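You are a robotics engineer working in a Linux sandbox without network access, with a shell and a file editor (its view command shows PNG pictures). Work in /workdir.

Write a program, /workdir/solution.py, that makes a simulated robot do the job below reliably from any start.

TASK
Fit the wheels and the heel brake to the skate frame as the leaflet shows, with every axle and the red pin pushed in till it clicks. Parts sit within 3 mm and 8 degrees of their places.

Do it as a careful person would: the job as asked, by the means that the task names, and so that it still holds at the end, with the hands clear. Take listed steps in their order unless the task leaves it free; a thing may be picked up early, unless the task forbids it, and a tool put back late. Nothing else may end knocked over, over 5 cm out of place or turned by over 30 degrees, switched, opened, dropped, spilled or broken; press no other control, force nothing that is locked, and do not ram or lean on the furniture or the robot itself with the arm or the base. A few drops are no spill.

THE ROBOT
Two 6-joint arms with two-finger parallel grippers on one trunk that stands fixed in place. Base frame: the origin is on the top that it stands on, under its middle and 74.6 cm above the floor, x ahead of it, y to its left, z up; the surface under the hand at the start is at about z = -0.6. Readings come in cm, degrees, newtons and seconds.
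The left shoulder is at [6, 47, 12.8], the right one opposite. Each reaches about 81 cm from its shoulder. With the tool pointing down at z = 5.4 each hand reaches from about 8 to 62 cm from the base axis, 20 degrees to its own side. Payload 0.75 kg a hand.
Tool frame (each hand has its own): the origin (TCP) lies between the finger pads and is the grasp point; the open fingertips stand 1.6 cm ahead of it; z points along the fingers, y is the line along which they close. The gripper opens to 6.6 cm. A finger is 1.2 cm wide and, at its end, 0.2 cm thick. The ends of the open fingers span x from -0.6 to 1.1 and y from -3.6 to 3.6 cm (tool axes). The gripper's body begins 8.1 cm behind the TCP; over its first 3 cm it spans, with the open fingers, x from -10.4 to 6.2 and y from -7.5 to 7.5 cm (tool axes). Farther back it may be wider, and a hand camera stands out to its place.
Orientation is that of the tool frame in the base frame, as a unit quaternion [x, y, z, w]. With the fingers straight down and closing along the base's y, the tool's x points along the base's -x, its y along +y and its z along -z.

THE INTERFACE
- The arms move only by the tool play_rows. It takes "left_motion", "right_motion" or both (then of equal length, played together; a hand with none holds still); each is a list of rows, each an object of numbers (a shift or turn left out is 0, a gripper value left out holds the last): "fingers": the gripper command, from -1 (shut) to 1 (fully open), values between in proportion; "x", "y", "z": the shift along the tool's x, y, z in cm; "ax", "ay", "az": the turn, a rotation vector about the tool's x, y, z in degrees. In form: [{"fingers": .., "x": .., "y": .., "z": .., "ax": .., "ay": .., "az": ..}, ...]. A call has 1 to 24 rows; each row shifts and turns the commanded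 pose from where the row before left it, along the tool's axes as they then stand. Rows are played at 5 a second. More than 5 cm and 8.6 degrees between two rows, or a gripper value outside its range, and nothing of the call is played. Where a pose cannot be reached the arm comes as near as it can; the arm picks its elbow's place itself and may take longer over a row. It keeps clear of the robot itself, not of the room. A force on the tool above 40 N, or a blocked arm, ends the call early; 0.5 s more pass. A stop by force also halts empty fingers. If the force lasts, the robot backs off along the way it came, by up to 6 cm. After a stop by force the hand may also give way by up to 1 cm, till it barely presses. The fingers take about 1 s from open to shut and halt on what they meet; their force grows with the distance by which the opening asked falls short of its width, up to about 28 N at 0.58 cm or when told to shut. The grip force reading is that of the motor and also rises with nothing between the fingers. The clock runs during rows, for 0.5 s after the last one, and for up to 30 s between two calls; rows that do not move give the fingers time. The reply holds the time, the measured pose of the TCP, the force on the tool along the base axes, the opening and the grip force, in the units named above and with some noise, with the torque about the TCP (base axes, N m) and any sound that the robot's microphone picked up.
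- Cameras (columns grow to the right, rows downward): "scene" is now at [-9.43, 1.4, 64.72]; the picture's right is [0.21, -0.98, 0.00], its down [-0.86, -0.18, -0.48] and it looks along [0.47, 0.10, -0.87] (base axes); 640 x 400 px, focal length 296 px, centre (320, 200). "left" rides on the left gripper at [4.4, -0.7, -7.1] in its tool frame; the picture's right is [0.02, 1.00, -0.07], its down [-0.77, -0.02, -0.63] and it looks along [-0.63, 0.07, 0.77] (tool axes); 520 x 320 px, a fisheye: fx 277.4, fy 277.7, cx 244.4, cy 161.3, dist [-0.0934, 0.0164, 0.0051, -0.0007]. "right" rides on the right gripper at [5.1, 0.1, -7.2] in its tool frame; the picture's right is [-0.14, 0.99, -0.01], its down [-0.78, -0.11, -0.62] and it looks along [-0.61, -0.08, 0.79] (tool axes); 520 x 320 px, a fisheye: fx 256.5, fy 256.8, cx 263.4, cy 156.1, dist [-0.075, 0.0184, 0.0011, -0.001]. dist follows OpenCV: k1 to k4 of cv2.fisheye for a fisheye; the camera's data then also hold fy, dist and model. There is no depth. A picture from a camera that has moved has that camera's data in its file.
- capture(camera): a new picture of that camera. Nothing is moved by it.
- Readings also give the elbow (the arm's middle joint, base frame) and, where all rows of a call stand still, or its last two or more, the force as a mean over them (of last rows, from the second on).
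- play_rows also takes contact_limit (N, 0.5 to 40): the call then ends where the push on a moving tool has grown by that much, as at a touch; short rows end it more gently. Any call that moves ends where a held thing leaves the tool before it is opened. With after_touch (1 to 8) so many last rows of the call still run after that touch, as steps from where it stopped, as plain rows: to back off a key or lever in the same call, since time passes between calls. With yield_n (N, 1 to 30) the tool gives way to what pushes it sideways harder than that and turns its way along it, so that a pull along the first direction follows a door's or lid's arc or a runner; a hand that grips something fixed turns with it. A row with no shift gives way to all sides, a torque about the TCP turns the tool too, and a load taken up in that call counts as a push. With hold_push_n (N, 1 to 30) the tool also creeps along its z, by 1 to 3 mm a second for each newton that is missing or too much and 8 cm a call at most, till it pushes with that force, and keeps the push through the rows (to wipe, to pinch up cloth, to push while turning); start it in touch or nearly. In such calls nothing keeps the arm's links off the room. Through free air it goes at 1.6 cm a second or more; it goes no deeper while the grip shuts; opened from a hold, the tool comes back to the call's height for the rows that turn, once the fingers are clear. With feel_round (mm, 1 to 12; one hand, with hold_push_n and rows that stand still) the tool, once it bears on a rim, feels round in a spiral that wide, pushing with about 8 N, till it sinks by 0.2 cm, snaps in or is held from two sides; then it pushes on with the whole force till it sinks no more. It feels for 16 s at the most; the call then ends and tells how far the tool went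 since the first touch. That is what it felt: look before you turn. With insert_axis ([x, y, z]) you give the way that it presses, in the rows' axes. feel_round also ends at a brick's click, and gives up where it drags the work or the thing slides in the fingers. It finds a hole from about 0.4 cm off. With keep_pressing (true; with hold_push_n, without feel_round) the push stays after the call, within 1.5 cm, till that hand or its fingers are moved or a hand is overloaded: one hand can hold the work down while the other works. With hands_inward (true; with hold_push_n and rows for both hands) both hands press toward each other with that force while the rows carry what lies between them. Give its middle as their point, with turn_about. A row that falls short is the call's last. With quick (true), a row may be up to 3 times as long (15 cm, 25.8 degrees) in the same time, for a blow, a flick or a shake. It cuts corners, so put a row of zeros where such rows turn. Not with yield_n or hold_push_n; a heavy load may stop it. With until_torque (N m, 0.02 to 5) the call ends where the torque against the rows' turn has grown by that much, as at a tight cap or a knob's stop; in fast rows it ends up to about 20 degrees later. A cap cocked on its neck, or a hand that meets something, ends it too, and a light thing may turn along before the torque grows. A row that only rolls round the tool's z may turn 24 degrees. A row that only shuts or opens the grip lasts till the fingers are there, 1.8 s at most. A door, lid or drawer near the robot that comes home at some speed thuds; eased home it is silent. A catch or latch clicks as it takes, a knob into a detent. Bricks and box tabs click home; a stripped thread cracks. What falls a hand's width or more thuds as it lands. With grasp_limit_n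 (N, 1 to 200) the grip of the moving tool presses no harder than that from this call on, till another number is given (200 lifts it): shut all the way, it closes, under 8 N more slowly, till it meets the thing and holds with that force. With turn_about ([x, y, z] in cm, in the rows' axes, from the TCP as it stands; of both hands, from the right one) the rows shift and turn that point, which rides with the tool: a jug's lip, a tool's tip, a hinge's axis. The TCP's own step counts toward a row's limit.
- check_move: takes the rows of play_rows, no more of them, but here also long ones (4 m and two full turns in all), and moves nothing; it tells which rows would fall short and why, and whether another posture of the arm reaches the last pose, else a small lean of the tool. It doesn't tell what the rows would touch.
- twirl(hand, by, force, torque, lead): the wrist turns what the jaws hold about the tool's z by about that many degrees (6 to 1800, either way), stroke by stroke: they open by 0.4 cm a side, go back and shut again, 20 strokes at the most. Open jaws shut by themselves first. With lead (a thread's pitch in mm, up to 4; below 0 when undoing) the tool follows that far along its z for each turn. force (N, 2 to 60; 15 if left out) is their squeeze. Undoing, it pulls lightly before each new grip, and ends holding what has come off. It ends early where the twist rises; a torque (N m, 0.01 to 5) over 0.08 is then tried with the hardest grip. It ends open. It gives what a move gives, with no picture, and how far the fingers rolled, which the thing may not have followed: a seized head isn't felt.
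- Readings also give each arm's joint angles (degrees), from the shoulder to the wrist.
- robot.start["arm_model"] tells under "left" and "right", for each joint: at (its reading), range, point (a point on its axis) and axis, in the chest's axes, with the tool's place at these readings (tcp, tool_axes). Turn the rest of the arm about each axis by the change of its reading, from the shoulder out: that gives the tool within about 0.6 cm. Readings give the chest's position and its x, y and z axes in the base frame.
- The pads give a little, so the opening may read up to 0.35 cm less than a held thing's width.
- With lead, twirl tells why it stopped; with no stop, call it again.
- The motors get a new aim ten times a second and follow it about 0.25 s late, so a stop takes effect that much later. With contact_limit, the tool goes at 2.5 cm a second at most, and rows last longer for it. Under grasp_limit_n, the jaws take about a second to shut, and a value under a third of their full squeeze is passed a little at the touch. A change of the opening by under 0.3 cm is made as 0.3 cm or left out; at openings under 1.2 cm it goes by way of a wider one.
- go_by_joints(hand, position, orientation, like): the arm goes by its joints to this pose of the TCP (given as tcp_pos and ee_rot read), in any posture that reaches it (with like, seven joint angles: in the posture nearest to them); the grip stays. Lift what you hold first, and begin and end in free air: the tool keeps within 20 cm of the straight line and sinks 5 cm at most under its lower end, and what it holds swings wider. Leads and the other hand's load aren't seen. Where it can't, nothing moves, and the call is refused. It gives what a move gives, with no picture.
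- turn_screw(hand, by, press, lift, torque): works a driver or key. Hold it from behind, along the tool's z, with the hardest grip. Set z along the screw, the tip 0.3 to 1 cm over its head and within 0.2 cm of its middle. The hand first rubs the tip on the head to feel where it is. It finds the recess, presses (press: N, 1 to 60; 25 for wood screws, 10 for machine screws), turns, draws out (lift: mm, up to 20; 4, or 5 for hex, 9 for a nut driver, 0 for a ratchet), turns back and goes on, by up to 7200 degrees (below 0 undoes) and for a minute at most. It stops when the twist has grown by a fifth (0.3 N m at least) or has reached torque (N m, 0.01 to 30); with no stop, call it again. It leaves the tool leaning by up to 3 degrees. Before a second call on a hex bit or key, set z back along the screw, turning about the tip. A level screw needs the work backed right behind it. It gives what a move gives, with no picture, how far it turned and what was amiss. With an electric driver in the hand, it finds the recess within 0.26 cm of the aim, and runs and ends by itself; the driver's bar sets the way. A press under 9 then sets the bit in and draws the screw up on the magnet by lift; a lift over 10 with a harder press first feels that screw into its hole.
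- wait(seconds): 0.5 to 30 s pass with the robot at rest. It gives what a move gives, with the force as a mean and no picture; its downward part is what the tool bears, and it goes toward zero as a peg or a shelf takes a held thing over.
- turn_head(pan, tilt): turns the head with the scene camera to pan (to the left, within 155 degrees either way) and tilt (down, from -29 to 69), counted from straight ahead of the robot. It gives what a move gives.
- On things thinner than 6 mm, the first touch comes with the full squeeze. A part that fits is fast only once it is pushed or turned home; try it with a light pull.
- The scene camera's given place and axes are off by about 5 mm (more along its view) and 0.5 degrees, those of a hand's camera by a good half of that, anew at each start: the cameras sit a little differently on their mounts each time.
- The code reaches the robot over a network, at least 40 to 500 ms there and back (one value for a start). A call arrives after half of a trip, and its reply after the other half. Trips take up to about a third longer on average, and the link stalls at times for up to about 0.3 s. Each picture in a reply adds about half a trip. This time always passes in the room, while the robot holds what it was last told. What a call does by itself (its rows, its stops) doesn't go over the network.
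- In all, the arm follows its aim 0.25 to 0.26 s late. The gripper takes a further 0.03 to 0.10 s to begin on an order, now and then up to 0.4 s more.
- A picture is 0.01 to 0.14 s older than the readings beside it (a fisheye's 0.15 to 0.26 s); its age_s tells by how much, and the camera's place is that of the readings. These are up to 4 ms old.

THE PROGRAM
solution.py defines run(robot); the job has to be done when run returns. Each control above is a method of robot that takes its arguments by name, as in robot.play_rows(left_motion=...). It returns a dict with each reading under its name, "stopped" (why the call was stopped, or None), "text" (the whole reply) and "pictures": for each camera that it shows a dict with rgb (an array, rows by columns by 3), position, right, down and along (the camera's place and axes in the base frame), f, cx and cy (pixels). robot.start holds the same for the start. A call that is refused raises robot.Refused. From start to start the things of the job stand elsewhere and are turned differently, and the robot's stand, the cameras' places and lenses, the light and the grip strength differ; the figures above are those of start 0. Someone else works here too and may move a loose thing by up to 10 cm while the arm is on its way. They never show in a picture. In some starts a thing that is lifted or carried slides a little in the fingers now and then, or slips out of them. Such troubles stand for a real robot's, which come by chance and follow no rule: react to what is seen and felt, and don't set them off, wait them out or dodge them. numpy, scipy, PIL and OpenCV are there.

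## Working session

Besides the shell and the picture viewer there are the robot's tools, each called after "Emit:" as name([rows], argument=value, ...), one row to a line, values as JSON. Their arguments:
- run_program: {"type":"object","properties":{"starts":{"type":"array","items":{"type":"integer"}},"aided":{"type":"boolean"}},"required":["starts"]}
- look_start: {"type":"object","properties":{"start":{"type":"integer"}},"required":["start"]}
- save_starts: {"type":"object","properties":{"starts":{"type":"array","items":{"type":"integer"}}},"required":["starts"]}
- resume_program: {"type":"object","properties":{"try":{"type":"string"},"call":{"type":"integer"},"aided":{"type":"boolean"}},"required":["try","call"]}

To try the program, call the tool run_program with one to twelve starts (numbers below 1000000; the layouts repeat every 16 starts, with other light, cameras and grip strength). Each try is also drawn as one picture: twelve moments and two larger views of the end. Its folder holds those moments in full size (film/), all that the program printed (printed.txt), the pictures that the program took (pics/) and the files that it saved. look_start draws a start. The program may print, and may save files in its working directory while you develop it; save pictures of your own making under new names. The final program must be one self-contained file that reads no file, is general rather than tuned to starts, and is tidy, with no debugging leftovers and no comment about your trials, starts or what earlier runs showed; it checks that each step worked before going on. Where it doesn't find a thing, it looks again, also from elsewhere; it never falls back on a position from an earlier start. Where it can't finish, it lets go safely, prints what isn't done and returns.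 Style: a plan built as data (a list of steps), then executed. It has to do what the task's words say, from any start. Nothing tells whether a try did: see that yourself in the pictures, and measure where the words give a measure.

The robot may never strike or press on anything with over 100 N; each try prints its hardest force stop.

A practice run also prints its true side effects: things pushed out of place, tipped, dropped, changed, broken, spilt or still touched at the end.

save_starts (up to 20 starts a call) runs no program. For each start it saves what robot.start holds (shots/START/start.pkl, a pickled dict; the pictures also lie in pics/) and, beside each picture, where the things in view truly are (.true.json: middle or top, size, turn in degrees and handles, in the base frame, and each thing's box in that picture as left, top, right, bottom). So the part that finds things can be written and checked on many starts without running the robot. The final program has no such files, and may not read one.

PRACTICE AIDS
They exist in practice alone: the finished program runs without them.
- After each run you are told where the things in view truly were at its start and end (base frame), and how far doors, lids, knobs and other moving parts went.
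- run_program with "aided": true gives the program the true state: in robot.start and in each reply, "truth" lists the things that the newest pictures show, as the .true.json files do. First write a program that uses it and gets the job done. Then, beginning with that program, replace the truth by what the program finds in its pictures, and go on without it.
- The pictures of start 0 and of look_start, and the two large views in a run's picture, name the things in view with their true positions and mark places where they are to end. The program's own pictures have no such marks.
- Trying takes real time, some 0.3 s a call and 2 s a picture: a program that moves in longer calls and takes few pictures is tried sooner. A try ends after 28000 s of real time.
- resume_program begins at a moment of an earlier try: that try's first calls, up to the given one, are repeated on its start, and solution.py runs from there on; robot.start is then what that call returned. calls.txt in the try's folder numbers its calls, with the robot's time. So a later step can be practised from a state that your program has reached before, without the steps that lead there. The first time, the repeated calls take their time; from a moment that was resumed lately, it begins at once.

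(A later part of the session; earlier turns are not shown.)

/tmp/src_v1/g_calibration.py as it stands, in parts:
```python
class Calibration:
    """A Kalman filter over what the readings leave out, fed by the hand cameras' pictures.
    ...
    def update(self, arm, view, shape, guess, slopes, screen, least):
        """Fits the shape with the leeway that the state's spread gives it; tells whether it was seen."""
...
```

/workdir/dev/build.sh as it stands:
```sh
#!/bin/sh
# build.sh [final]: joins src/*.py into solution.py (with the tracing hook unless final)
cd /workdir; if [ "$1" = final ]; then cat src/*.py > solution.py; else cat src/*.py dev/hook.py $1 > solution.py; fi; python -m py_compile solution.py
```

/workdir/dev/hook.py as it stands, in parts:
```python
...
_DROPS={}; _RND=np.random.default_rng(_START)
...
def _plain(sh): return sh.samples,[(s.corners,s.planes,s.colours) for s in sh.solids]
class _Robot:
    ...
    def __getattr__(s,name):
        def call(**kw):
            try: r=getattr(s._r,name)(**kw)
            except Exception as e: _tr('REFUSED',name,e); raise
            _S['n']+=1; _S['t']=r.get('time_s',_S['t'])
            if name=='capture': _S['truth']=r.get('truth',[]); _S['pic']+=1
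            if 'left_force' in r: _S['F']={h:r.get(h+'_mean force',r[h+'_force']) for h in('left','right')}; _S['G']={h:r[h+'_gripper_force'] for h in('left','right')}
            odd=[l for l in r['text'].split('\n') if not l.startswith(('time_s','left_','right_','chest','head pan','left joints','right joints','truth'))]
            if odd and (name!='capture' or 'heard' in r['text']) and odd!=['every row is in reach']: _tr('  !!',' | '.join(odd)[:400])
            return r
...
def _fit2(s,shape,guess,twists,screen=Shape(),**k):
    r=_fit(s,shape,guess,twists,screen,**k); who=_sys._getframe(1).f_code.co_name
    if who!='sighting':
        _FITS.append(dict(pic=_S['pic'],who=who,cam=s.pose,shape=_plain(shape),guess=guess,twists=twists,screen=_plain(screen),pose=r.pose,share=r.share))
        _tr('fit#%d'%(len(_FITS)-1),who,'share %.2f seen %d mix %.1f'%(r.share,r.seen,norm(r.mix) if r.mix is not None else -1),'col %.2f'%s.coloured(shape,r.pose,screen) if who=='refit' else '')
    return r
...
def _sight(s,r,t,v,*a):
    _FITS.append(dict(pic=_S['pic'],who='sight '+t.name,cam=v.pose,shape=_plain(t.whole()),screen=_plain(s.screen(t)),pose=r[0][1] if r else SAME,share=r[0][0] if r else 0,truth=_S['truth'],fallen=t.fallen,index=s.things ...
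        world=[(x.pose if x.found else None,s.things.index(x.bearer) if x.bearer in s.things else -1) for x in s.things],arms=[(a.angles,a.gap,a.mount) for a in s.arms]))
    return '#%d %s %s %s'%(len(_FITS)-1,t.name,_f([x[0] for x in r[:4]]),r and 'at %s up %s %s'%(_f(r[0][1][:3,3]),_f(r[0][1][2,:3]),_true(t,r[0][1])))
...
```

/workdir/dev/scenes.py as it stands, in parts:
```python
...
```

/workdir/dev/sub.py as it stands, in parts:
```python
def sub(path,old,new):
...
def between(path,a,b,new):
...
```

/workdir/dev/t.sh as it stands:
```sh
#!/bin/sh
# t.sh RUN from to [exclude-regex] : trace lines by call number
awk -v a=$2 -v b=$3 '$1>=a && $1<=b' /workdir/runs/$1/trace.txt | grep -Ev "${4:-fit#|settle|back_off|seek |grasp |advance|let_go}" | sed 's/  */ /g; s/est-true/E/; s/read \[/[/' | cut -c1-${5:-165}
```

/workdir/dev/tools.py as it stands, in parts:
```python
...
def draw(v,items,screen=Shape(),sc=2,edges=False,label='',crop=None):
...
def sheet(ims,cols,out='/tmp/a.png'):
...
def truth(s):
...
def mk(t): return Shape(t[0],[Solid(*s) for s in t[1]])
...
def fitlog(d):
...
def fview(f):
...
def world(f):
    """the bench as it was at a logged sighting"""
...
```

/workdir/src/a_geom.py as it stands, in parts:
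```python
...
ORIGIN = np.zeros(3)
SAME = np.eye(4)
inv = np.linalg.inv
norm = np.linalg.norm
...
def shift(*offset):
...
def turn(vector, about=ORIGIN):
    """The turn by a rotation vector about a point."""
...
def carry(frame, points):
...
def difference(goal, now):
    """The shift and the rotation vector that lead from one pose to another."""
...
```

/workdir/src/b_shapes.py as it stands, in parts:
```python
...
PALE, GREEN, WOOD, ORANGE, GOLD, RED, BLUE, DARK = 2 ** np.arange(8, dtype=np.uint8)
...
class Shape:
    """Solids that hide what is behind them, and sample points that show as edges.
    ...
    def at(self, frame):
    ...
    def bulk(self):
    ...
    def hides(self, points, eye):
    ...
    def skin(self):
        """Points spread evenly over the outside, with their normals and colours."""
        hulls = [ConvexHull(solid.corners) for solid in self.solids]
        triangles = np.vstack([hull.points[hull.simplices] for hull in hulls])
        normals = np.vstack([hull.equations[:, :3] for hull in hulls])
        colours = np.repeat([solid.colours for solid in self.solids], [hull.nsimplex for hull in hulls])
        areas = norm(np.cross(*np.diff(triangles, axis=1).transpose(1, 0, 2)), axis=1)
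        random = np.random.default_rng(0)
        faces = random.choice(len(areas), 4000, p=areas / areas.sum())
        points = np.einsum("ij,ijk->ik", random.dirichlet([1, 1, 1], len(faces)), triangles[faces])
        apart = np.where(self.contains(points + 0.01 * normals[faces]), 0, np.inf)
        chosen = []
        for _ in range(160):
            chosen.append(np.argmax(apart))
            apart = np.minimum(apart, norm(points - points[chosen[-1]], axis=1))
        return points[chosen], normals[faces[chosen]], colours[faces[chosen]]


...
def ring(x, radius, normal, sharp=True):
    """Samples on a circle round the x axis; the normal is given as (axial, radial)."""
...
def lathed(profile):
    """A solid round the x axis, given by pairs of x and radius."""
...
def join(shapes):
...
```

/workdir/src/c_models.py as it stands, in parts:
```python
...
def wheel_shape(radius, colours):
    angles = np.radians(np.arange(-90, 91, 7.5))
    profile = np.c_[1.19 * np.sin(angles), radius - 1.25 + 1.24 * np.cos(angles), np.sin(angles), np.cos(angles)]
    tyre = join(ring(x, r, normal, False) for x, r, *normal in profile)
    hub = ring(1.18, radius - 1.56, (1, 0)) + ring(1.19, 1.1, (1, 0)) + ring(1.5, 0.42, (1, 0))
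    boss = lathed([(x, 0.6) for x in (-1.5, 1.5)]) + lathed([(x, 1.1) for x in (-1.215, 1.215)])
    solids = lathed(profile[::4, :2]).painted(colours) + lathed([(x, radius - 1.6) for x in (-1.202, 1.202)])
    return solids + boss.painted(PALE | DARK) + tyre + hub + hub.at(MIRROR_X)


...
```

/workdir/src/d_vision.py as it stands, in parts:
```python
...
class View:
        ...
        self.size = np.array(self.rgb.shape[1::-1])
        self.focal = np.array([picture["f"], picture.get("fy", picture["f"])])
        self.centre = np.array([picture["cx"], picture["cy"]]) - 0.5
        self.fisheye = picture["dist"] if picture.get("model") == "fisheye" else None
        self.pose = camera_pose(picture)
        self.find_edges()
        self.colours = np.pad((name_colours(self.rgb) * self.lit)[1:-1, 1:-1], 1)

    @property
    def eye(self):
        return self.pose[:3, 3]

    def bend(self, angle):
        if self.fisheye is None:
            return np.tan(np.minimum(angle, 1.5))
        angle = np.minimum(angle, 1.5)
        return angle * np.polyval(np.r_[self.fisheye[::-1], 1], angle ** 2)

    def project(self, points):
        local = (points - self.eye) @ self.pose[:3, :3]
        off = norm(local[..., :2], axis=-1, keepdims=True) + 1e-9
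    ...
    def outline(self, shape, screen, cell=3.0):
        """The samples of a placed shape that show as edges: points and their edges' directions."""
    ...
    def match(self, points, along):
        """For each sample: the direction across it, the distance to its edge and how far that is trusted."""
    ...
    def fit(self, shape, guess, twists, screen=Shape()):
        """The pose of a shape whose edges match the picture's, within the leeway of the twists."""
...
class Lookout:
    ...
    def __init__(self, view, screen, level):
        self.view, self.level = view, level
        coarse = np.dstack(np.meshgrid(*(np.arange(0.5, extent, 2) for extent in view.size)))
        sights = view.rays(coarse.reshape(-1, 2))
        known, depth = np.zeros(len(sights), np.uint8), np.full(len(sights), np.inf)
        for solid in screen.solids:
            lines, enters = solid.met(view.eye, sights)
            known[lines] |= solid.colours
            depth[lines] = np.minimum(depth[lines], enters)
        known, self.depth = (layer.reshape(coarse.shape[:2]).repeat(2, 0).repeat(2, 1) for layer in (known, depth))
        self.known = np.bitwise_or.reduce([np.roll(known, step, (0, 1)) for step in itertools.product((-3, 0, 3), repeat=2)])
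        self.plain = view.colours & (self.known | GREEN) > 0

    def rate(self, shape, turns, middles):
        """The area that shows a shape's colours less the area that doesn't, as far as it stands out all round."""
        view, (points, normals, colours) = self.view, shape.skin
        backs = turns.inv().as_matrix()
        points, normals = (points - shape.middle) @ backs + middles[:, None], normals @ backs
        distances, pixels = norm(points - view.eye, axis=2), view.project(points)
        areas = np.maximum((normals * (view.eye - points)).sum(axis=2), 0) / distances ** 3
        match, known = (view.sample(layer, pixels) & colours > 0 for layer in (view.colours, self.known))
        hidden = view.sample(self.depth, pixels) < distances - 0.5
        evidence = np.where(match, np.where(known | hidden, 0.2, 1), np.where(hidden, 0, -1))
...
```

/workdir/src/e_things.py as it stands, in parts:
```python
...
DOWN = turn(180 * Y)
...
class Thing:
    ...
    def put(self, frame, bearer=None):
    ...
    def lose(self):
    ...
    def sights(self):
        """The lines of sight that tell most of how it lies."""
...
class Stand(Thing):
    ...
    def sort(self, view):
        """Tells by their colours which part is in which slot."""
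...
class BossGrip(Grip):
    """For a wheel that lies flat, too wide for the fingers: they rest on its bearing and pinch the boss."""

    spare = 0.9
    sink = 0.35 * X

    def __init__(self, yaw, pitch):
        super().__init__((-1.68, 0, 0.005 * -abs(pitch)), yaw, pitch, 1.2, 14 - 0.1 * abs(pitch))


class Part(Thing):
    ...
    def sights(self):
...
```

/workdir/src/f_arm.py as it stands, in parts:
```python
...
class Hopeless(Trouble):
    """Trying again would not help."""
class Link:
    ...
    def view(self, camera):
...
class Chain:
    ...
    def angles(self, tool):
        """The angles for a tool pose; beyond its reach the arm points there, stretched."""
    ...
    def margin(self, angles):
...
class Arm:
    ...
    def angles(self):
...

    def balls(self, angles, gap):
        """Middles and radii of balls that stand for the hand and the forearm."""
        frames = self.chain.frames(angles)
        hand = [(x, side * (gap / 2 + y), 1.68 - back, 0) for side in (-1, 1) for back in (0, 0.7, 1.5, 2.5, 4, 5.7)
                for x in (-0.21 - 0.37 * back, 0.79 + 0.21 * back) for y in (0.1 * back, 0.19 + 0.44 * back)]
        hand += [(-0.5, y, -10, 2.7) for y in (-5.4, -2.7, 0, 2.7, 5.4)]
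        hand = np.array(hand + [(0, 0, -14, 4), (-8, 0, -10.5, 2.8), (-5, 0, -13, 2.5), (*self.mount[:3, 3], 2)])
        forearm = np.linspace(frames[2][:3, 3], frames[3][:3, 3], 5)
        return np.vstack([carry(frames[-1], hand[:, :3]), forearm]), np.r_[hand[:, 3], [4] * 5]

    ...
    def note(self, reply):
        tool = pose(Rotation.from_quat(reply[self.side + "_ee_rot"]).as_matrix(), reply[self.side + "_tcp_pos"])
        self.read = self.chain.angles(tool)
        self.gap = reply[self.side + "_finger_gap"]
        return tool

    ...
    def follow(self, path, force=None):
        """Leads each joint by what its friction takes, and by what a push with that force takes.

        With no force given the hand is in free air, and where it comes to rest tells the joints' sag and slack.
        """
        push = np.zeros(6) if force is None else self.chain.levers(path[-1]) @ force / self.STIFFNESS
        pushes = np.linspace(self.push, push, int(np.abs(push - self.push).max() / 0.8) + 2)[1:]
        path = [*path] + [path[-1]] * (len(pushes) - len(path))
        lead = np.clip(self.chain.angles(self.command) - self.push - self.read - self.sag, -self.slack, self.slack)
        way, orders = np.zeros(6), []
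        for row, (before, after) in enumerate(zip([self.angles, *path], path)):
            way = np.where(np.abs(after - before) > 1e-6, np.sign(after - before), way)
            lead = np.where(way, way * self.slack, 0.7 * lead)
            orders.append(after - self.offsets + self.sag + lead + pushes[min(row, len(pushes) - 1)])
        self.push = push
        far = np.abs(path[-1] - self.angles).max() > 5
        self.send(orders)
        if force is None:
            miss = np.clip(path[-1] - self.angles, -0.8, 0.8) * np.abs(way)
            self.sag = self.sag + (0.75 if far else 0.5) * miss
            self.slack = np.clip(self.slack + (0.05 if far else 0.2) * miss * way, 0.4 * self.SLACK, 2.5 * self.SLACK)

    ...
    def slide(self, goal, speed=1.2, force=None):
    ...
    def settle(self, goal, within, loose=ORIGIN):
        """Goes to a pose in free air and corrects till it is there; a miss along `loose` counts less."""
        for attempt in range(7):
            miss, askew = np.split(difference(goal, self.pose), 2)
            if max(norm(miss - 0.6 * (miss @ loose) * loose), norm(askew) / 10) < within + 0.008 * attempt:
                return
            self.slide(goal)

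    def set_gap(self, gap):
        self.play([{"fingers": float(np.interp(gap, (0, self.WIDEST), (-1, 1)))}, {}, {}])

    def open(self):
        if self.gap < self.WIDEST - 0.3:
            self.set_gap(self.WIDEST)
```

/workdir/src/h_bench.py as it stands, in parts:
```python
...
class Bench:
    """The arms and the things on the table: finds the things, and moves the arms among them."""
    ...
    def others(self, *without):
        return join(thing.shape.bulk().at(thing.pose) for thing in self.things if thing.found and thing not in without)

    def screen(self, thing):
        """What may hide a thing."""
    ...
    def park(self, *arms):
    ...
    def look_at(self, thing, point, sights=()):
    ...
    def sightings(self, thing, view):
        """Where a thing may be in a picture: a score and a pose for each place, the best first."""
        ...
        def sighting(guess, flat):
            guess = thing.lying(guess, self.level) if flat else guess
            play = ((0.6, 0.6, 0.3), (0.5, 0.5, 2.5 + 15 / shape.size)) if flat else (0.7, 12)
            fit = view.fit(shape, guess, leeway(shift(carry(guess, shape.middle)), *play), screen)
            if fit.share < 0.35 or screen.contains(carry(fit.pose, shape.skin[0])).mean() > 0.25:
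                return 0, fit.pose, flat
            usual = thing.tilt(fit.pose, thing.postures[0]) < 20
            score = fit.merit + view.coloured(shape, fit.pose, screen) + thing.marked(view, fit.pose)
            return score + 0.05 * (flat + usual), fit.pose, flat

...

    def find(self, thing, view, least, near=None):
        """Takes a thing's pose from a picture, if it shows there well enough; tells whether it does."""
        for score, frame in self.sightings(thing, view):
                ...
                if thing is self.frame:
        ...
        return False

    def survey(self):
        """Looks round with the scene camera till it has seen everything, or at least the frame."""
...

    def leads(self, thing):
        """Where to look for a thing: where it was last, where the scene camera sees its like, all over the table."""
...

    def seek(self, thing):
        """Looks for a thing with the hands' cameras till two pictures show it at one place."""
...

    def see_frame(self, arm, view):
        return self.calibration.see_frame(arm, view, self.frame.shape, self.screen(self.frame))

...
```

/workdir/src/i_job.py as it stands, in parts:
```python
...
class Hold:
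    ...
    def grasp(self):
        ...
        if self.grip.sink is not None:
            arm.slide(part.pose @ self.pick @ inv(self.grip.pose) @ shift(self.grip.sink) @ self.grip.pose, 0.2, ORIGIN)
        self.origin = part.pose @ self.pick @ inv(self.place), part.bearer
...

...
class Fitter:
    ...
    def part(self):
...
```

```bash
cd /workdir; python - <<'E'
exec(open('/workdir/dev/sub.py').read())
sub('src/c_models.py','ring(1.18, radius - 1.56, (1, 0)) + ring(1.19, 1.1, (1, 0)) + ring(1.5, 0.42, (1, 0))','ring(1.18, 2.15, (1, 0)) + ring(1.16, 1.1, (1, 0)) + ring(1.49, 0.39, (1, 0))')
sub('src/c_models.py','(x, radius - 1.6) for x in (-1.202, 1.202)','(x, 2.15) for x in (-1.18, 1.18)')
sub('src/c_models.py','(-1.215, 1.215)','(-1.188, 1.188)')
sub('src/c_models.py','lathed(profile[::4, :2])','lathed(profile[::4, :2] * (0.98, 1))')
sub('src/b_shapes.py','points + 0.01 * normals[faces]','points + 0.004 * normals[faces]')
sub('src/f_arm.py','''        self.gap = reply[self.side + "_finger_gap"]
''','''        self.gap, self.force = reply[self.side + "_finger_gap"], np.array(reply[self.side + "_force"])
''')
sub('src/f_arm.py','''        if force is None:
            miss''','''        if force is None and not self.pressed:
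            miss''')
sub('src/f_arm.py','''    def balls(self''','''    @property
    def pressed(self):
        return norm(self.force) > 18

    def balls(self''')
sub('src/f_arm.py','''                return
            self.slide(goal)
''','''                return
            self.slide(goal)
            if self.pressed:
                return

    def bear_on(self, start, way):
        """Goes on from a pose by small steps till the tool rests on something."""
        for depth in (0.25, 0.4, 0.55, 0.75, 1.0):
            goal = shift(depth * way) @ start
            self.slide(goal, 0.2, ORIGIN)
            if difference(goal, self.pose)[:3] @ way > 0.4 or self.force @ way < -8:
                return
''')
sub('src/e_things.py','''    sink = 0.35 * X
''','''    sink = X
''')
sub('src/e_things.py','(-1.68, 0, 0.005','(-1.95, 0, 0.005')
sub('src/i_job.py','''arm.slide(part.pose @ self.pick @ inv(self.grip.pose) @ shift(self.grip.sink) @ self.grip.pose, 0.2, ORIGIN)''','''arm.bear_on(part.pose @ self.pick, (part.pose @ self.pick @ inv(self.grip.pose))[:3, :3] @ self.grip.sink)''')
# known edges that a sighting would hide
sub('src/d_vision.py','''        self.plain = view.colours & (self.known | GREEN) > 0
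''','''        self.plain = view.colours & (self.known | GREEN) > 0
        points, along = view.outline(screen, Shape())
        _, miss, trust = view.match(points, along)
        self.traces = points[(trust > 0.3) & (np.abs(miss) < 2)]

    def belied(self, shape):
        """How many edge samples of the known things show, though this shape would hide them."""
        middle = self.view.project(shape.middle)
        rays = self.view.rays(middle + 1.12 * (self.view.project(self.traces) - middle))
        return shape.hides(self.view.eye + rays * norm(self.traces - self.view.eye, axis=1)[:, None], self.view.eye).sum()
''')
sub('src/h_bench.py','''            return score + 0.05 * (flat + usual), fit.pose, flat''','''            return score + 0.05 * (flat + usual) - lookout.belied(shape.bulk().at(fit.pose)) / fit.seen, fit.pose, flat''')
sub('src/h_bench.py','return join(thing.shape.bulk().at(thing.pose) for','return join(thing.shape.at(thing.pose) for')
between('src/h_bench.py','    def find(self','    def survey','''    def find(self, thing, view, least):
        """Takes a thing's pose from a picture, if it shows there well enough; tells whether it does."""
        score, frame = next(iter(self.sightings(thing, view)), (0, None))
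        if score > least:
            if thing is self.frame:
                self.calibration = Calibration(self.arms, frame)
            thing.put(frame, self.calibration)
            if thing.contents:
                thing.sort(view)
        return score > least

''')
between('src/h_bench.py','    def seek(self','    def see_frame','''    def confirm(self, thing, point):
        """Looks at a point, then at where the thing showed; tells whether two pictures agree on its place."""
        for looks in range(4):
            if not self.find(thing, self.look_at(thing, point, thing.sights() if looks else ()), 1.45 if looks else 1.2):
                break
            if looks and norm(thing.middle - point) < 2.5:
                return True
            point = thing.middle
        return False

    def seek(self, thing):
        """Looks for a thing with the hands' cameras, wherever it may be."""
        visited = []
        for point in self.leads(thing):
            if all(norm(point - other) > 4 for other in visited):
                visited.append(point)
                with suppress(Trouble):
                    thing.seen_close = self.confirm(thing, point)
                if thing.seen_close:
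                    return
                thing.lose()
        raise Hopeless(f"can't find the {thing.name}")

''')
sub('dev/hook.py',"'right joints','truth'))]","'right joints','truth','stops so far'))]")
sub('dev/hook.py',"screen=_plain(screen)","screen=_plain(screen.bulk())")
sub('dev/hook.py',"_plain(s.screen(t))","_plain(s.screen(t).bulk())")
E
cat > dev/resight.py <<'E'
# resight.py RUNGLOB [name] : runs the logged sightings again
exec(open('/workdir/dev/tools.py').read())
for d in sorted(glob.glob('/workdir/runs/'+sys.argv[1])):
    for k,f in enumerate(fitlog(d)):
        if f['who'].startswith('sight') and any(a in f['who'] or a==str(k) for a in sys.argv[2:]):
            b,t=world(f); t0=time.time(); S=b.sightings(t,fview(f)); print(d[-6:],k,f['path'][-9:-4],'%.1fs'%(time.time()-t0),*['%.2f@%s'%(s,carry(p,t.shape.middle).round(1)) for s,p in S],S[0][1][2,:3] if S else '')
E
python dev/resight.py '019*' "e wheel"; python dev/resight.py 018_start4 34 35 40 42 43
```

```text
start0 32 _left 1.7s 1.36@[28.9  2.6  6.7] [0.04 0.02 1.  ]
start0 33 _left 2.3s 1.82@[45.9 13.2  1.1] 1.19@[55.3 38.6 11.7] 1.00@[28.7 -0.6  6.1] [ 1.    0.03 -0.  ]
start0 37 _left 1.9s 1.91@[45.7 13.   1.2] 1.22@[27.7  5.8  6.7] 1.08@[28.5 -0.2  6.8] [ 1.    0.01 -0.  ]
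start0 38 _left 1.7s 1.99@[45.7 13.2  1. ] 1.11@[29.5  1.2  6.5] [ 1.   -0.    0.01]
start0 42 _left 1.3s 1.97@[45.7 13.   1. ] 1.15@[43.7 15.  12.5] [ 1.   -0.    0.01]
start0 43 _left 1.6s 1.99@[45.8 13.1  1. ] 1.11@[29.5  1.3  6.4] [1.   0.01 0.02]
start0 51 _left 1.5s 1.71@[28.6  2.3  5.5] [-0.03  0.03  1.  ]
start0 52 _left 2.2s 1.72@[28.7  2.3  5.6] 1.37@[55.7 36.  11.5] [-0.01 -0.01  1.  ]
start0 86 _left 0.9s 
start0 88 scene 1.8s 1.32@[30.9 30.1  4.9] [0.11 0.99 0.09]
start0 89 _left 1.9s 1.80@[31.3 30.6  3.7] [-0.01  0.19  0.98]
start0 90 _left 1.7s 1.77@[31.6 30.7  3.7] 0.90@[28.7 30.7  7.1] [-0.03 -0.89 -0.45]
start4 32 _left 1.5s 1.66@[30.9 -0.9  5.3] 1.22@[31.4 -5.2  7.5] [0.15 0.06 0.99]
start4 33 _left 2.5s 1.93@[40.   5.5  1.4] 1.36@[58.9 57.2  8.2] 1.17@[57.3 53.7  9.7] [ 1. -0. -0.]
start4 34 right 2.1s 1.98@[39.9  5.1  1.3] 1.04@[29.7  4.7  6.4] [ 1. -0. -0.]
start4 36 scene 2.2s 1.93@[40.   5.3  1.4] 1.31@[38.   5.3  5.4] [1. 0. 0.]
start4 37 _left 1.5s 2.00@[40.   5.5  1.6] [ 1. -0. -0.]
start4 38 right 2.0s 2.02@[40.1  5.2  1.4] 1.43@[30.7  2.9  6.2] 1.43@[29.5  9.3  6.5] [ 1. -0. -0.]
start4 46 _left 2.5s 1.82@[27.4 27.7  4.4] 1.55@[29.8  5.1  6.8] 1.47@[28.7 11.   7. ] [ 0.01 -0.23  0.97]
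start4 47 _left 2.1s 1.67@[27.5 27.8  3.9] 0.97@[28.4  3.9  6.2] [ 0.02  0.79 -0.61]
start4 75 _left 1.0s 
start4 77 scene 1.5s 1.76@[ 7.5 31.6  2. ] 1.48@[ 6.4 29.2  6.5] [-1.    0.05 -0.02]
start4 78 _left 1.6s 1.93@[ 7.2 31.8  1.4] [ 1. -0. -0.]
start4 79 _left 1.7s 1.84@[ 7.3 31.9  1.1] [ 1.   -0.02 -0.  ]
start4 34 _left 1.6s 1.51@[31.5 -6.4  5.3] 1.26@[30.3  0.5  7.9] [-0.05  0.04  1.  ]
start4 35 _left 2.3s 1.91@[ 44.  -10.7   1.5] 1.41@[30.   2.8  5.5] 1.31@[31.  -5.   8.7] [1. 0. 0.]
start4 40 right 1.6s 1.96@[44.1 -8.   1.6] [ 1.  0. -0.]
start4 42 _left 2.2s 1.90@[44.2 -7.9  1.5] 1.48@[28.5  9.3  7.3] 1.48@[30.7 -2.5  7.7] [1.   0.02 0.01]
start4 43 _left 1.6s 1.98@[44.4 -7.7  1.7] [1. 0. 0.]
```

```bash
cd /workdir; sed -i 's/1.45 if looks else 1.2/1.52 if looks else 1.2/' src/h_bench.py; cat > dev/x_all.py <<'E'
_DROPS.update({k:1 for k in (_START%4,4+_START%3,7,8,9,10)})
E
dev/build.sh dev/x_all.py
```

```text
(no output)
```

Emit:
run_program(starts=[5,11,12], aided=true)

```text
start 5: the program ran to its end; ended at 1134 s after 470 calls; force stops 0; side effects: none; picture: runs/020_start5/film.png
truly, at the start (base frame, cm): white wheel middle [32.1, 37.5, 3.3], turned 46.0 degrees; orange wheel middle [27.1, 42.1, 3.5], turned 47.0 degrees; orange wheel middle [38.3, 44.2, 3.5], turned 47.0 degrees; white wheel middle [33.4, 48.9, 3.3], turned 47.0 degrees; brake holder middle [29.1, -26.1, 1.0], turned -88.0 degrees; brake pad middle [31.4, -17.0, 1.0], turned -91.0 degrees; gold axle middle [14.1, -13.9, 1.1], turned -76.0 degrees; gold axle middle [15.1, -17.8, 1.1], turned -76.0 degrees; gold axle middle [17.3, -25.5, 1.1], turned -76.0 degrees; black axle middle [16.0, -21.7, 1.1], turned -75.0 degrees; red pin middle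 [18.3, -29.4, 1.0], turned -76.0 degrees; axle rest middle [15.8, -21.8, 0.2], turned -76.0 degrees; skate leaflet middle [62.1, 1.3, 12.4], turned -112.0 degrees; wheel rack middle [32.8, 43.2, 0.4], turned -133.0 degrees
truly, at the end (base frame, cm): white wheel middle [36.0, 21.5, 5.7], turned -98.0 degrees; orange wheel middle [34.9, 13.7, 5.7], turned -98.0 degrees; orange wheel middle [33.8, 6.1, 5.7], turned -99.0 degrees; white wheel middle [32.6, -1.7, 5.7], turned -98.0 degrees; brake holder middle [29.1, -26.1, 1.0], turned -88.0 degrees; brake pad middle [31.4, -17.0, 1.0], turned -91.0 degrees; gold axle middle [35.2, 21.6, 5.7], turned -98.0 degrees; gold axle middle [34.1, 13.9, 5.7], turned -98.0 degrees; gold axle middle [16.2, 1.2, -0.2], turned -88.0 degrees; black axle middle [16.1, -22.1, 1.1], turned -76.0 degrees; red pin middle [18.2, -29.8, 1.0], turned -77.0 degrees; wheel rack middle [32.5, 43.3, 0.4], turned -133.0 degrees; axle rest middle [15.8, -22.2, 0.2], turned -77.0 degrees
white wheel into place 4: the left arm stopped: stopped in row 8 (left hand): the held thing left the tool; the commanded pose is now the measured one; trying again
Done: white wheel into place 4
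orange wheel into place 3: forced drop; trying again
Done: orange wheel into place 3
Done: orange wheel into place 2
Done: white wheel into place 1
Done: gold axle through wheel 1
Done: gold axle through wheel 2
gold axle through wheel 3: forced drop; trying again
Stopped: can't find the gold axle. Not done: gold axle through wheel 3; brake holder onto the heel; black axle through the holder and wheel 4; brake pad into the holder; red pin through the holder and the pad

start 11: the program ran to its end; ended at 324 s after 169 calls; force stops 0; side effects: none; picture: runs/020_start11/film.png
truly, at the start (base frame, cm): white wheel middle [27.3, 44.0, 3.2], turned 101.0 degrees; orange wheel middle [20.7, 42.6, 3.4], turned 101.0 degrees; orange wheel middle [25.6, 53.0, 3.4], turned 101.0 degrees; white wheel middle [18.9, 51.7, 3.2], turned 101.0 degrees; brake holder middle [37.8, -21.2, 0.9], turned -113.0 degrees; brake pad middle [61.2, -12.5, 0.9], turned -109.0 degrees; gold axle middle [16.3, -3.0, 1.0], turned -47.0 degrees; gold axle middle [19.0, -5.9, 1.0], turned -47.0 degrees; gold axle middle [21.7, -8.8, 1.0], turned -47.0 degrees; black axle middle [24.7, -11.5, 1.0], turned -47.0 degrees; red pin middle [27.5, -14.4, 0.9], turned -47.0 degrees; axle rest middle [21.6, -9.0, 0.1], turned -47.0 degrees; skate leaflet middle [52.1, 13.0, 12.3], turned -91.0 degrees; wheel rack middle [23.1, 47.9, 0.3], turned -79.0 degrees
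truly, at the end (base frame, cm): white wheel middle [33.8, 4.3, 5.6], turned 94.0 degrees; orange wheel middle [32.6, 19.8, 5.6], turned 94.0 degrees; orange wheel middle [33.2, 12.1, 5.6], turned -86.0 degrees; white wheel middle [18.8, 51.7, 3.2], turned 101.0 degrees; brake holder middle [37.8, -21.2, 0.9], turned -113.0 degrees; brake pad middle [61.2, -12.5, 0.9], turned -109.0 degrees; gold axle middle [16.3, -3.0, 1.0], turned -47.0 degrees; gold axle middle [19.0, -5.9, 1.0], turned -47.0 degrees; gold axle middle [21.7, -8.8, 1.0], turned -47.0 degrees; black axle middle [24.7, -11.5, 1.0], turned -47.0 degrees; red pin middle [27.5, -14.4, 0.9], turned -47.0 degrees; wheel rack middle [23.0, 47.9, 0.3], turned -79.0 degrees
Done: white wheel into place 4
Done: orange wheel into place 3
Done: orange wheel into place 2
white wheel into place 1: the left arm stopped: a pose is out of its reach; trying again
white wheel into place 1: the left arm stopped: a pose is out of its reach; trying again
white wheel into place 1: the left arm stopped: a pose is out of its reach; trying again
white wheel into place 1: the left arm stopped: a pose is out of its reach; trying again
white wheel into place 1: the left arm stopped: a pose is out of its reach; trying again
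white wheel into place 1: the left arm stopped: a pose is out of its reach; trying again
Stopped: the left arm stopped: a pose is out of its reach. Not done: white wheel into place 1; gold axle through wheel 1; gold axle through wheel 2; gold axle through wheel 3; brake holder onto the heel; black axle through the holder and wheel 4; brake pad into the holder; red pin through the holder and the pad

start 12: the program ran to its end; ended at 965 s after 369 calls; force stops 0; side effects: none; picture: runs/020_start12/film.png
truly, at the start (base frame, cm): white wheel middle [31.1, 27.8, 3.4], turned -46.0 degrees; orange wheel middle [26.3, 23.0, 3.6], turned -46.0 degrees; orange wheel middle [24.7, 34.3, 3.6], turned -46.0 degrees; white wheel middle [19.8, 29.6, 3.4], turned -46.0 degrees; brake holder middle [33.0, -30.6, 1.1], turned -108.0 degrees; brake pad middle [47.3, -25.2, 1.1], turned -43.0 degrees; gold axle middle [17.4, -25.7, 1.2], turned -73.0 degrees; gold axle middle [18.6, -29.5, 1.2], turned -73.0 degrees; gold axle middle [19.8, -33.3, 1.2], turned -73.0 degrees; black axle middle [21.3, -37.0, 1.2], turned -73.0 degrees; red pin middle [22.5, -40.9, 1.1], turned -73.0 degrees; axle rest middle [19.6, -33.4, 0.3], turned -73.0 degrees; wheel rack middle [25.6, 28.5, 0.5], turned -46.0 degrees; skate leaflet middle [62.1, -2.5, 12.5], turned -88.0 degrees
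truly, at the end (base frame, cm): white wheel middle [34.5, 9.9, 5.8], turned -82.0 degrees; orange wheel middle [36.6, -5.6, 5.8], turned -82.0 degrees; orange wheel middle [35.5, 2.1, 5.8], turned -82.0 degrees; white wheel middle [37.8, -13.3, 5.8], turned 98.0 degrees; brake holder middle [33.0, -30.6, 1.1], turned -108.0 degrees; brake pad middle [47.3, -25.2, 1.1], turned -43.0 degrees; gold axle middle [25.0, 6.5, -0.1], turned 76.0 degrees; gold axle middle [18.6, -29.5, 1.2], turned -73.0 degrees; gold axle middle [19.8, -33.3, 1.2], turned -73.0 degrees; black axle middle [21.3, -37.0, 1.2], turned -73.0 degrees; red pin middle [22.5, -40.9, 1.1], turned -73.0 degrees; axle rest middle [19.6, -33.4, 0.3], turned -73.0 degrees; wheel rack middle [25.4, 28.7, 0.5], turned -45.0 degrees
white wheel into place 4: forced drop; trying again
Done: white wheel into place 4
Done: orange wheel into place 3
Done: orange wheel into place 2
Done: white wheel into place 1
gold axle through wheel 1: forced drop; trying again
gold axle through wheel 1: no hand can take the gold axle to its place; trying again
gold axle through wheel 1: no hand can take the gold axle to its place; trying again
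gold axle through wheel 1: no hand can take the gold axle to its place; trying again
gold axle through wheel 1: no hand can take the gold axle to its place; trying again
Stopped: can't find the gold axle. Not done: gold axle through wheel 1; gold axle through wheel 2; gold axle through wheel 3; brake holder onto the heel; black axle through the holder and wheel 4; brake pad into the holder; red pin through the holder and the pad
```

```bash
cd /workdir
dev/t.sh 020_start11 115 132; grep -h "sightings.*gold" runs/020_start5/trace.txt | sed 's/  */ /g' | cut -c1-140 | head -12; echo; grep -h "sightings.*gold\|handiest" runs/020_start12/trace.txt | sed 's/  */ /g' | cut -c1-140 | tail -n +6| head -16
```

```text
 115 locate: white wheel 18.43 51.86 3.07 E -0.36 0.19 -0.12 yaw -0.1 tilt 90/90
 117 locate: white wheel 18.43 51.82 3.10 E -0.37 0.14 -0.10 yaw -0.1 tilt 90/90
 118 !! left hand out of reach, approached as far as the arm can: row 1 (row 1: the arm would meet the robot's body; short by 0.4 cm and 0.0 degrees)
 118 TROUBLE the left arm stopped: a pose is out of its reach
 120 slide: miss -0.15 -0.06 0.08 force 0 [0.92, -0.65, -3.81]
 120 handiest: left [18.4 51.8 3.1] tilt pick 29 place 1 width 2.4 to [31.7 27.6 5.7] up [ 0. -0. 1.]
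 122 travel: left q [ 61 -13 127 -18 88 -36] at [17.7 55.6 12.6]
 123 locate: white wheel 18.43 51.84 3.12 E -0.36 0.17 -0.08 yaw -0.0 tilt 90/90
 125 locate: white wheel 18.41 51.83 3.08 E -0.38 0.16 -0.12 yaw -0.1 tilt 90/90
 126 !! left hand out of reach, approached as far as the arm can: row 1 (row 1: the arm would meet the robot's body; short by 0.6 cm and 0.0 degrees)
 126 TROUBLE the left arm stopped: a pose is out of its reach
 128 slide: miss -0.15 -0.07 -0.07 force 0 [0.79, -0.86, -3.67]
 128 handiest: left [18.4 51.8 3.1] tilt pick 29 place 1 width 2.4 to [31.7 27.6 5.7] up [ 0. -0. 1.]
 130 travel: left q [ 61 -12 127 -18 88 -35] at [17.6 55.6 12.5]
 131 locate: white wheel 18.42 51.84 3.10 E -0.37 0.17 -0.09 yaw 0.0 tilt 90/90
 370 sightings: #216 gold axle []
 373 sightings: #218 gold axle 1.50 at 17.12 0.81 -0.21 up -0.03 0.00 1.00 est-true -0.29 -0.12 -0.05 yaw -16.2 tilt 84/92
 376 sightings: #219 gold axle 1.51 at 17.07 0.47 -0.22 up -0.12 -0.08 0.99 est-true -0.27 -0.35 -0.18 yaw -21.7 tilt 84/97
 378 sightings: #220 gold axle 1.34 1.05 at 17.08 0.55 -0.38 up -0.10 -0.06 0.99 est-true -0.28 -0.31 -0.31 yaw -19.7 tilt 84/96
 382 sightings: #222 gold axle 1.54 1.33 at 17.05 0.57 -0.27 up -0.02 -0.01 1.00 est-true -0.32 -0.27 -0.09 yaw -20.5 tilt 84/91
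 385 sightings: #223 gold axle 1.36 at 17.05 0.63 -0.07 up -0.09 -0.00 1.00 est-true -0.33 -0.27 0.02 yaw -18.2 tilt 84/95
 387 sightings: #224 gold axle 1.36 at 17.08 0.52 0.03 up -0.09 -0.00 1.00 est-true -0.28 -0.36 0.12 yaw -19.1 tilt 84/95
 390 sightings: #226 gold axle 1.52 1.39 at 17.01 0.66 0.04 up -0.09 0.00 1.00 est-true -0.36 -0.19 0.13 yaw -20.6 tilt 84/95
 392 sightings: #227 gold axle []
 394 sightings: #228 gold axle []
 398 sightings: #229 gold axle []
 401 sightings: #230 gold axle []

 144 handiest: left [24.5 34.2 3.6] tilt pick 1 place 10 width 2.4 to [35.3 1.9 6. ] up [0. 0. 1.]
 168 handiest: left [31.2 27.5 3.6] tilt pick 0 place 0 width 2.4 to [34.2 9.6 6. ] up [0. 0. 1.]
 198 handiest: right [ 15.7 -25.8 1.3] tilt pick 25 place 27 width 1.6 to [32.3 9.3 6. ] up [0. 0. 1.]
 221 sightings: #153 gold axle 1.53 at 23.98 6.72 -0.45 up -0.06 -0.07 1.00 est-true 0.23 -0.01 -0.43 yaw 5.0 tilt 84/94
 223 sightings: #154 gold axle 1.58 at 23.73 7.09 -0.45 up -0.07 0.13 0.99 est-true 0.02 0.36 -0.44 yaw 3.5 tilt 84/94
 223 handiest: none
 223 handiest: none
 227 sightings: #155 gold axle 1.64 at 24.05 6.96 -0.70 up -0.20 0.15 0.97 est-true 0.33 0.32 -0.86 yaw 9.3 tilt 84/102
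 229 sightings: #156 gold axle 1.52 at 23.72 7.28 -0.76 up -0.09 -0.02 1.00 est-true 0.06 0.61 -0.77 yaw 6.7 tilt 84/95
 229 handiest: none
 229 handiest: none
 233 sightings: #157 gold axle 1.53 0.98 at 24.10 6.91 -0.63 up -0.11 -0.02 0.99 est-true 0.37 0.18 -0.67 yaw 5.9 tilt 84/96
 235 sightings: #158 gold axle 1.56 at 23.71 7.25 -0.64 up -0.13 -0.07 0.99 est-true 0.03 0.56 -0.71 yaw 5.0 tilt 84/97
 235 handiest: none
 235 handiest: none
 239 sightings: #159 gold axle 1.55 1.21 at 24.07 6.89 -0.57 up -0.12 -0.07 0.99 est-true 0.34 0.19 -0.62 yaw 7.0 tilt 84/97
```

```bash
cd /workdir; cat > dev/zoom.py <<'E'
# zoom.py cols scale size RUN:fit#... : crops round logged fits -> /tmp/a.png
exec(open('/workdir/dev/tools.py').read())
ims=[]; L={}
for a in sys.argv[4:]:
    if ':' in a: d,a=a.split(':'); L[d]=L.get(d) or fitlog('/workdir/runs/'+d)
    f=L[d][int(a)]; v=fview(f); sh=mk(f['shape']); n=int(sys.argv[3])
    ims.append(draw(v,[sh.at(f['pose'])],mk(f['screen']),float(sys.argv[2]),crop=(v.project(carry(f['pose'],sh.middle)),n,n),label='%s #%s %.2f'%(d[-2:],a,f['share'])))
sheet(ims,int(sys.argv[1]))
E
python dev/zoom.py 4 3 120 020_start5:219 220 223 224 020_start12:153 154 155 156
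```

```text
(no output)
```

View /tmp/a.png

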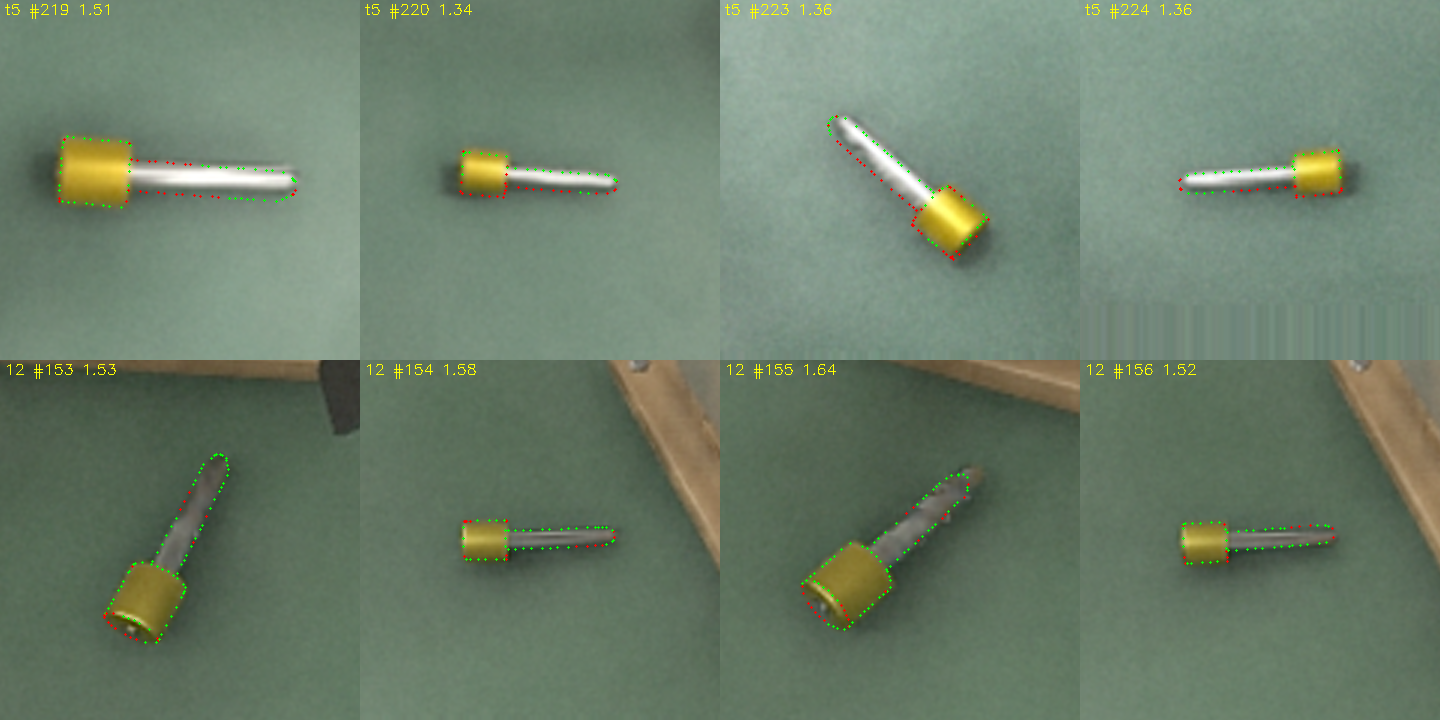

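```bash
cd /workdir; cat > dev/x_probe.py <<'E'
def _run(robot):
    b=Bench(robot); rnd=np.random.default_rng(1); out=[]
    b.park(*b.arms)
    for arm in b.arms:
      for gap in (3.9,):
        arm.set_gap(gap); n=0
        while n<(420 if arm.side=='left' else 200):
            az=rnd.uniform(-110,70) if arm.side=='left' else rnd.uniform(-20,110)
            p=arm.chain.shoulder*[1,1,0]+carry(turn(Z*az),(rnd.uniform(8,19),0,rnd.choice([rnd.uniform(1,8),rnd.uniform(1,20)])))
            T=shift(p)@turn(Z*az)@turn(np.r_[rnd.normal(0,20,2),0])@turn(Z*rnd.uniform(-165,165))@DOWN
            q=arm.chain.angles(T)
            if arm.chain.margin(q)<0: continue
            n+=1; step=difference(inv(arm.command)@T,SAME)
            r=robot._r.check_move(**{arm.side+'_motion':[dict(zip(("x","y","z","ax","ay","az"),step.tolist()))]})
            out.append((arm.side,gap,q,r['text']))
    _pk.dump(out,open('probe.pkl','wb'))
E
dev/build.sh dev/x_probe.py; python - <<'E'
exec(open('/workdir/dev/tools.py').read())
for s in range(16):
    T=max((truth(s),truth(s+16)),key=len); o=[]
    for sh in ((6,47),(6,-47)):
        t=min((t for t in T if 'rack' not in t['name'] and 'rest' not in t['name']),key=lambda t:norm(np.subtract(t['centre'][:2],sh))); o+=[t['name'],np.subtract(t['centre'][:2],sh).round(1)]
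    print(s,*o)
E
```

```text
0 white wheel [27.3 -7.6] red pin [16.8 23.9]
1 orange wheel [ 23. -12.] red pin [11.2 11.7]
2 orange wheel [ 36.2 -24.8] brake pad [21.5 10.3]
3 white wheel [10.3 10.6] red pin [13.4 22.8]
4 white wheel [ 13.3 -12.1] red pin [22.5  7.1]
5 orange wheel [21.1 -4.9] red pin [12.3 17.6]
6 orange wheel [14.3  0.9] red pin [19.  16.9]
7 white wheel [38.  -6.7] red pin [ 3.  20.2]
8 white wheel [30.4 -5.1] red pin [ 8.4 16.3]
9 white wheel [ 23.2 -13.9] gold axle [18.2 17.9]
10 white wheel [ 16.9 -10.2] red pin [19.2  8.5]
11 white wheel [12.9  4.7] red pin [21.5 32.6]
12 white wheel [ 13.8 -17.4] red pin [16.5  6.1]
13 white wheel [ 20.2 -10.8] red pin [22.  21.9]
14 white wheel [25.9 -2.6] red pin [-1.5 17.6]
15 white wheel [41.2 -8.6] red pin [ 6.9 22.6]
```

Emit:
run_program(starts=[11], aided=true)

```text
start 11: the program ran to its end; ended at 150 s after 624 calls; force stops 0; side effects: none; picture: runs/021_start11/film.png
truly, at the start (base frame, cm): white wheel middle [27.3, 44.0, 3.2], turned 101.0 degrees; orange wheel middle [20.7, 42.6, 3.4], turned 101.0 degrees; orange wheel middle [25.6, 53.0, 3.4], turned 101.0 degrees; white wheel middle [18.9, 51.7, 3.2], turned 101.0 degrees; brake holder middle [37.8, -21.2, 0.9], turned -113.0 degrees; brake pad middle [61.2, -12.5, 0.9], turned -109.0 degrees; gold axle middle [16.3, -3.0, 1.0], turned -47.0 degrees; gold axle middle [19.0, -5.9, 1.0], turned -47.0 degrees; gold axle middle [21.7, -8.8, 1.0], turned -47.0 degrees; black axle middle [24.7, -11.5, 1.0], turned -47.0 degrees; red pin middle [27.5, -14.4, 0.9], turned -47.0 degrees; axle rest middle [21.6, -9.0, 0.1], turned -47.0 degrees; skate leaflet middle [52.1, 13.0, 12.3], turned -91.0 degrees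; wheel rack middle [23.1, 47.9, 0.3], turned -79.0 degrees
truly, at the end (base frame, cm): white wheel middle [27.3, 44.0, 3.2], turned 101.0 degrees; orange wheel middle [20.7, 42.6, 3.4], turned 101.0 degrees; orange wheel middle [25.6, 53.0, 3.4], turned 101.0 degrees; white wheel middle [18.9, 51.7, 3.2], turned 101.0 degrees; brake holder middle [37.8, -21.2, 0.9], turned -113.0 degrees; brake pad middle [61.2, -12.5, 0.9], turned -109.0 degrees; gold axle middle [16.3, -3.0, 1.0], turned -47.0 degrees; gold axle middle [19.0, -5.9, 1.0], turned -47.0 degrees; gold axle middle [21.7, -8.8, 1.0], turned -47.0 degrees; black axle middle [24.7, -11.5, 1.0], turned -47.0 degrees; red pin middle [27.5, -14.4, 0.9], turned -47.0 degrees; wheel rack middle [23.1, 47.9, 0.3], turned -79.0 degrees
```

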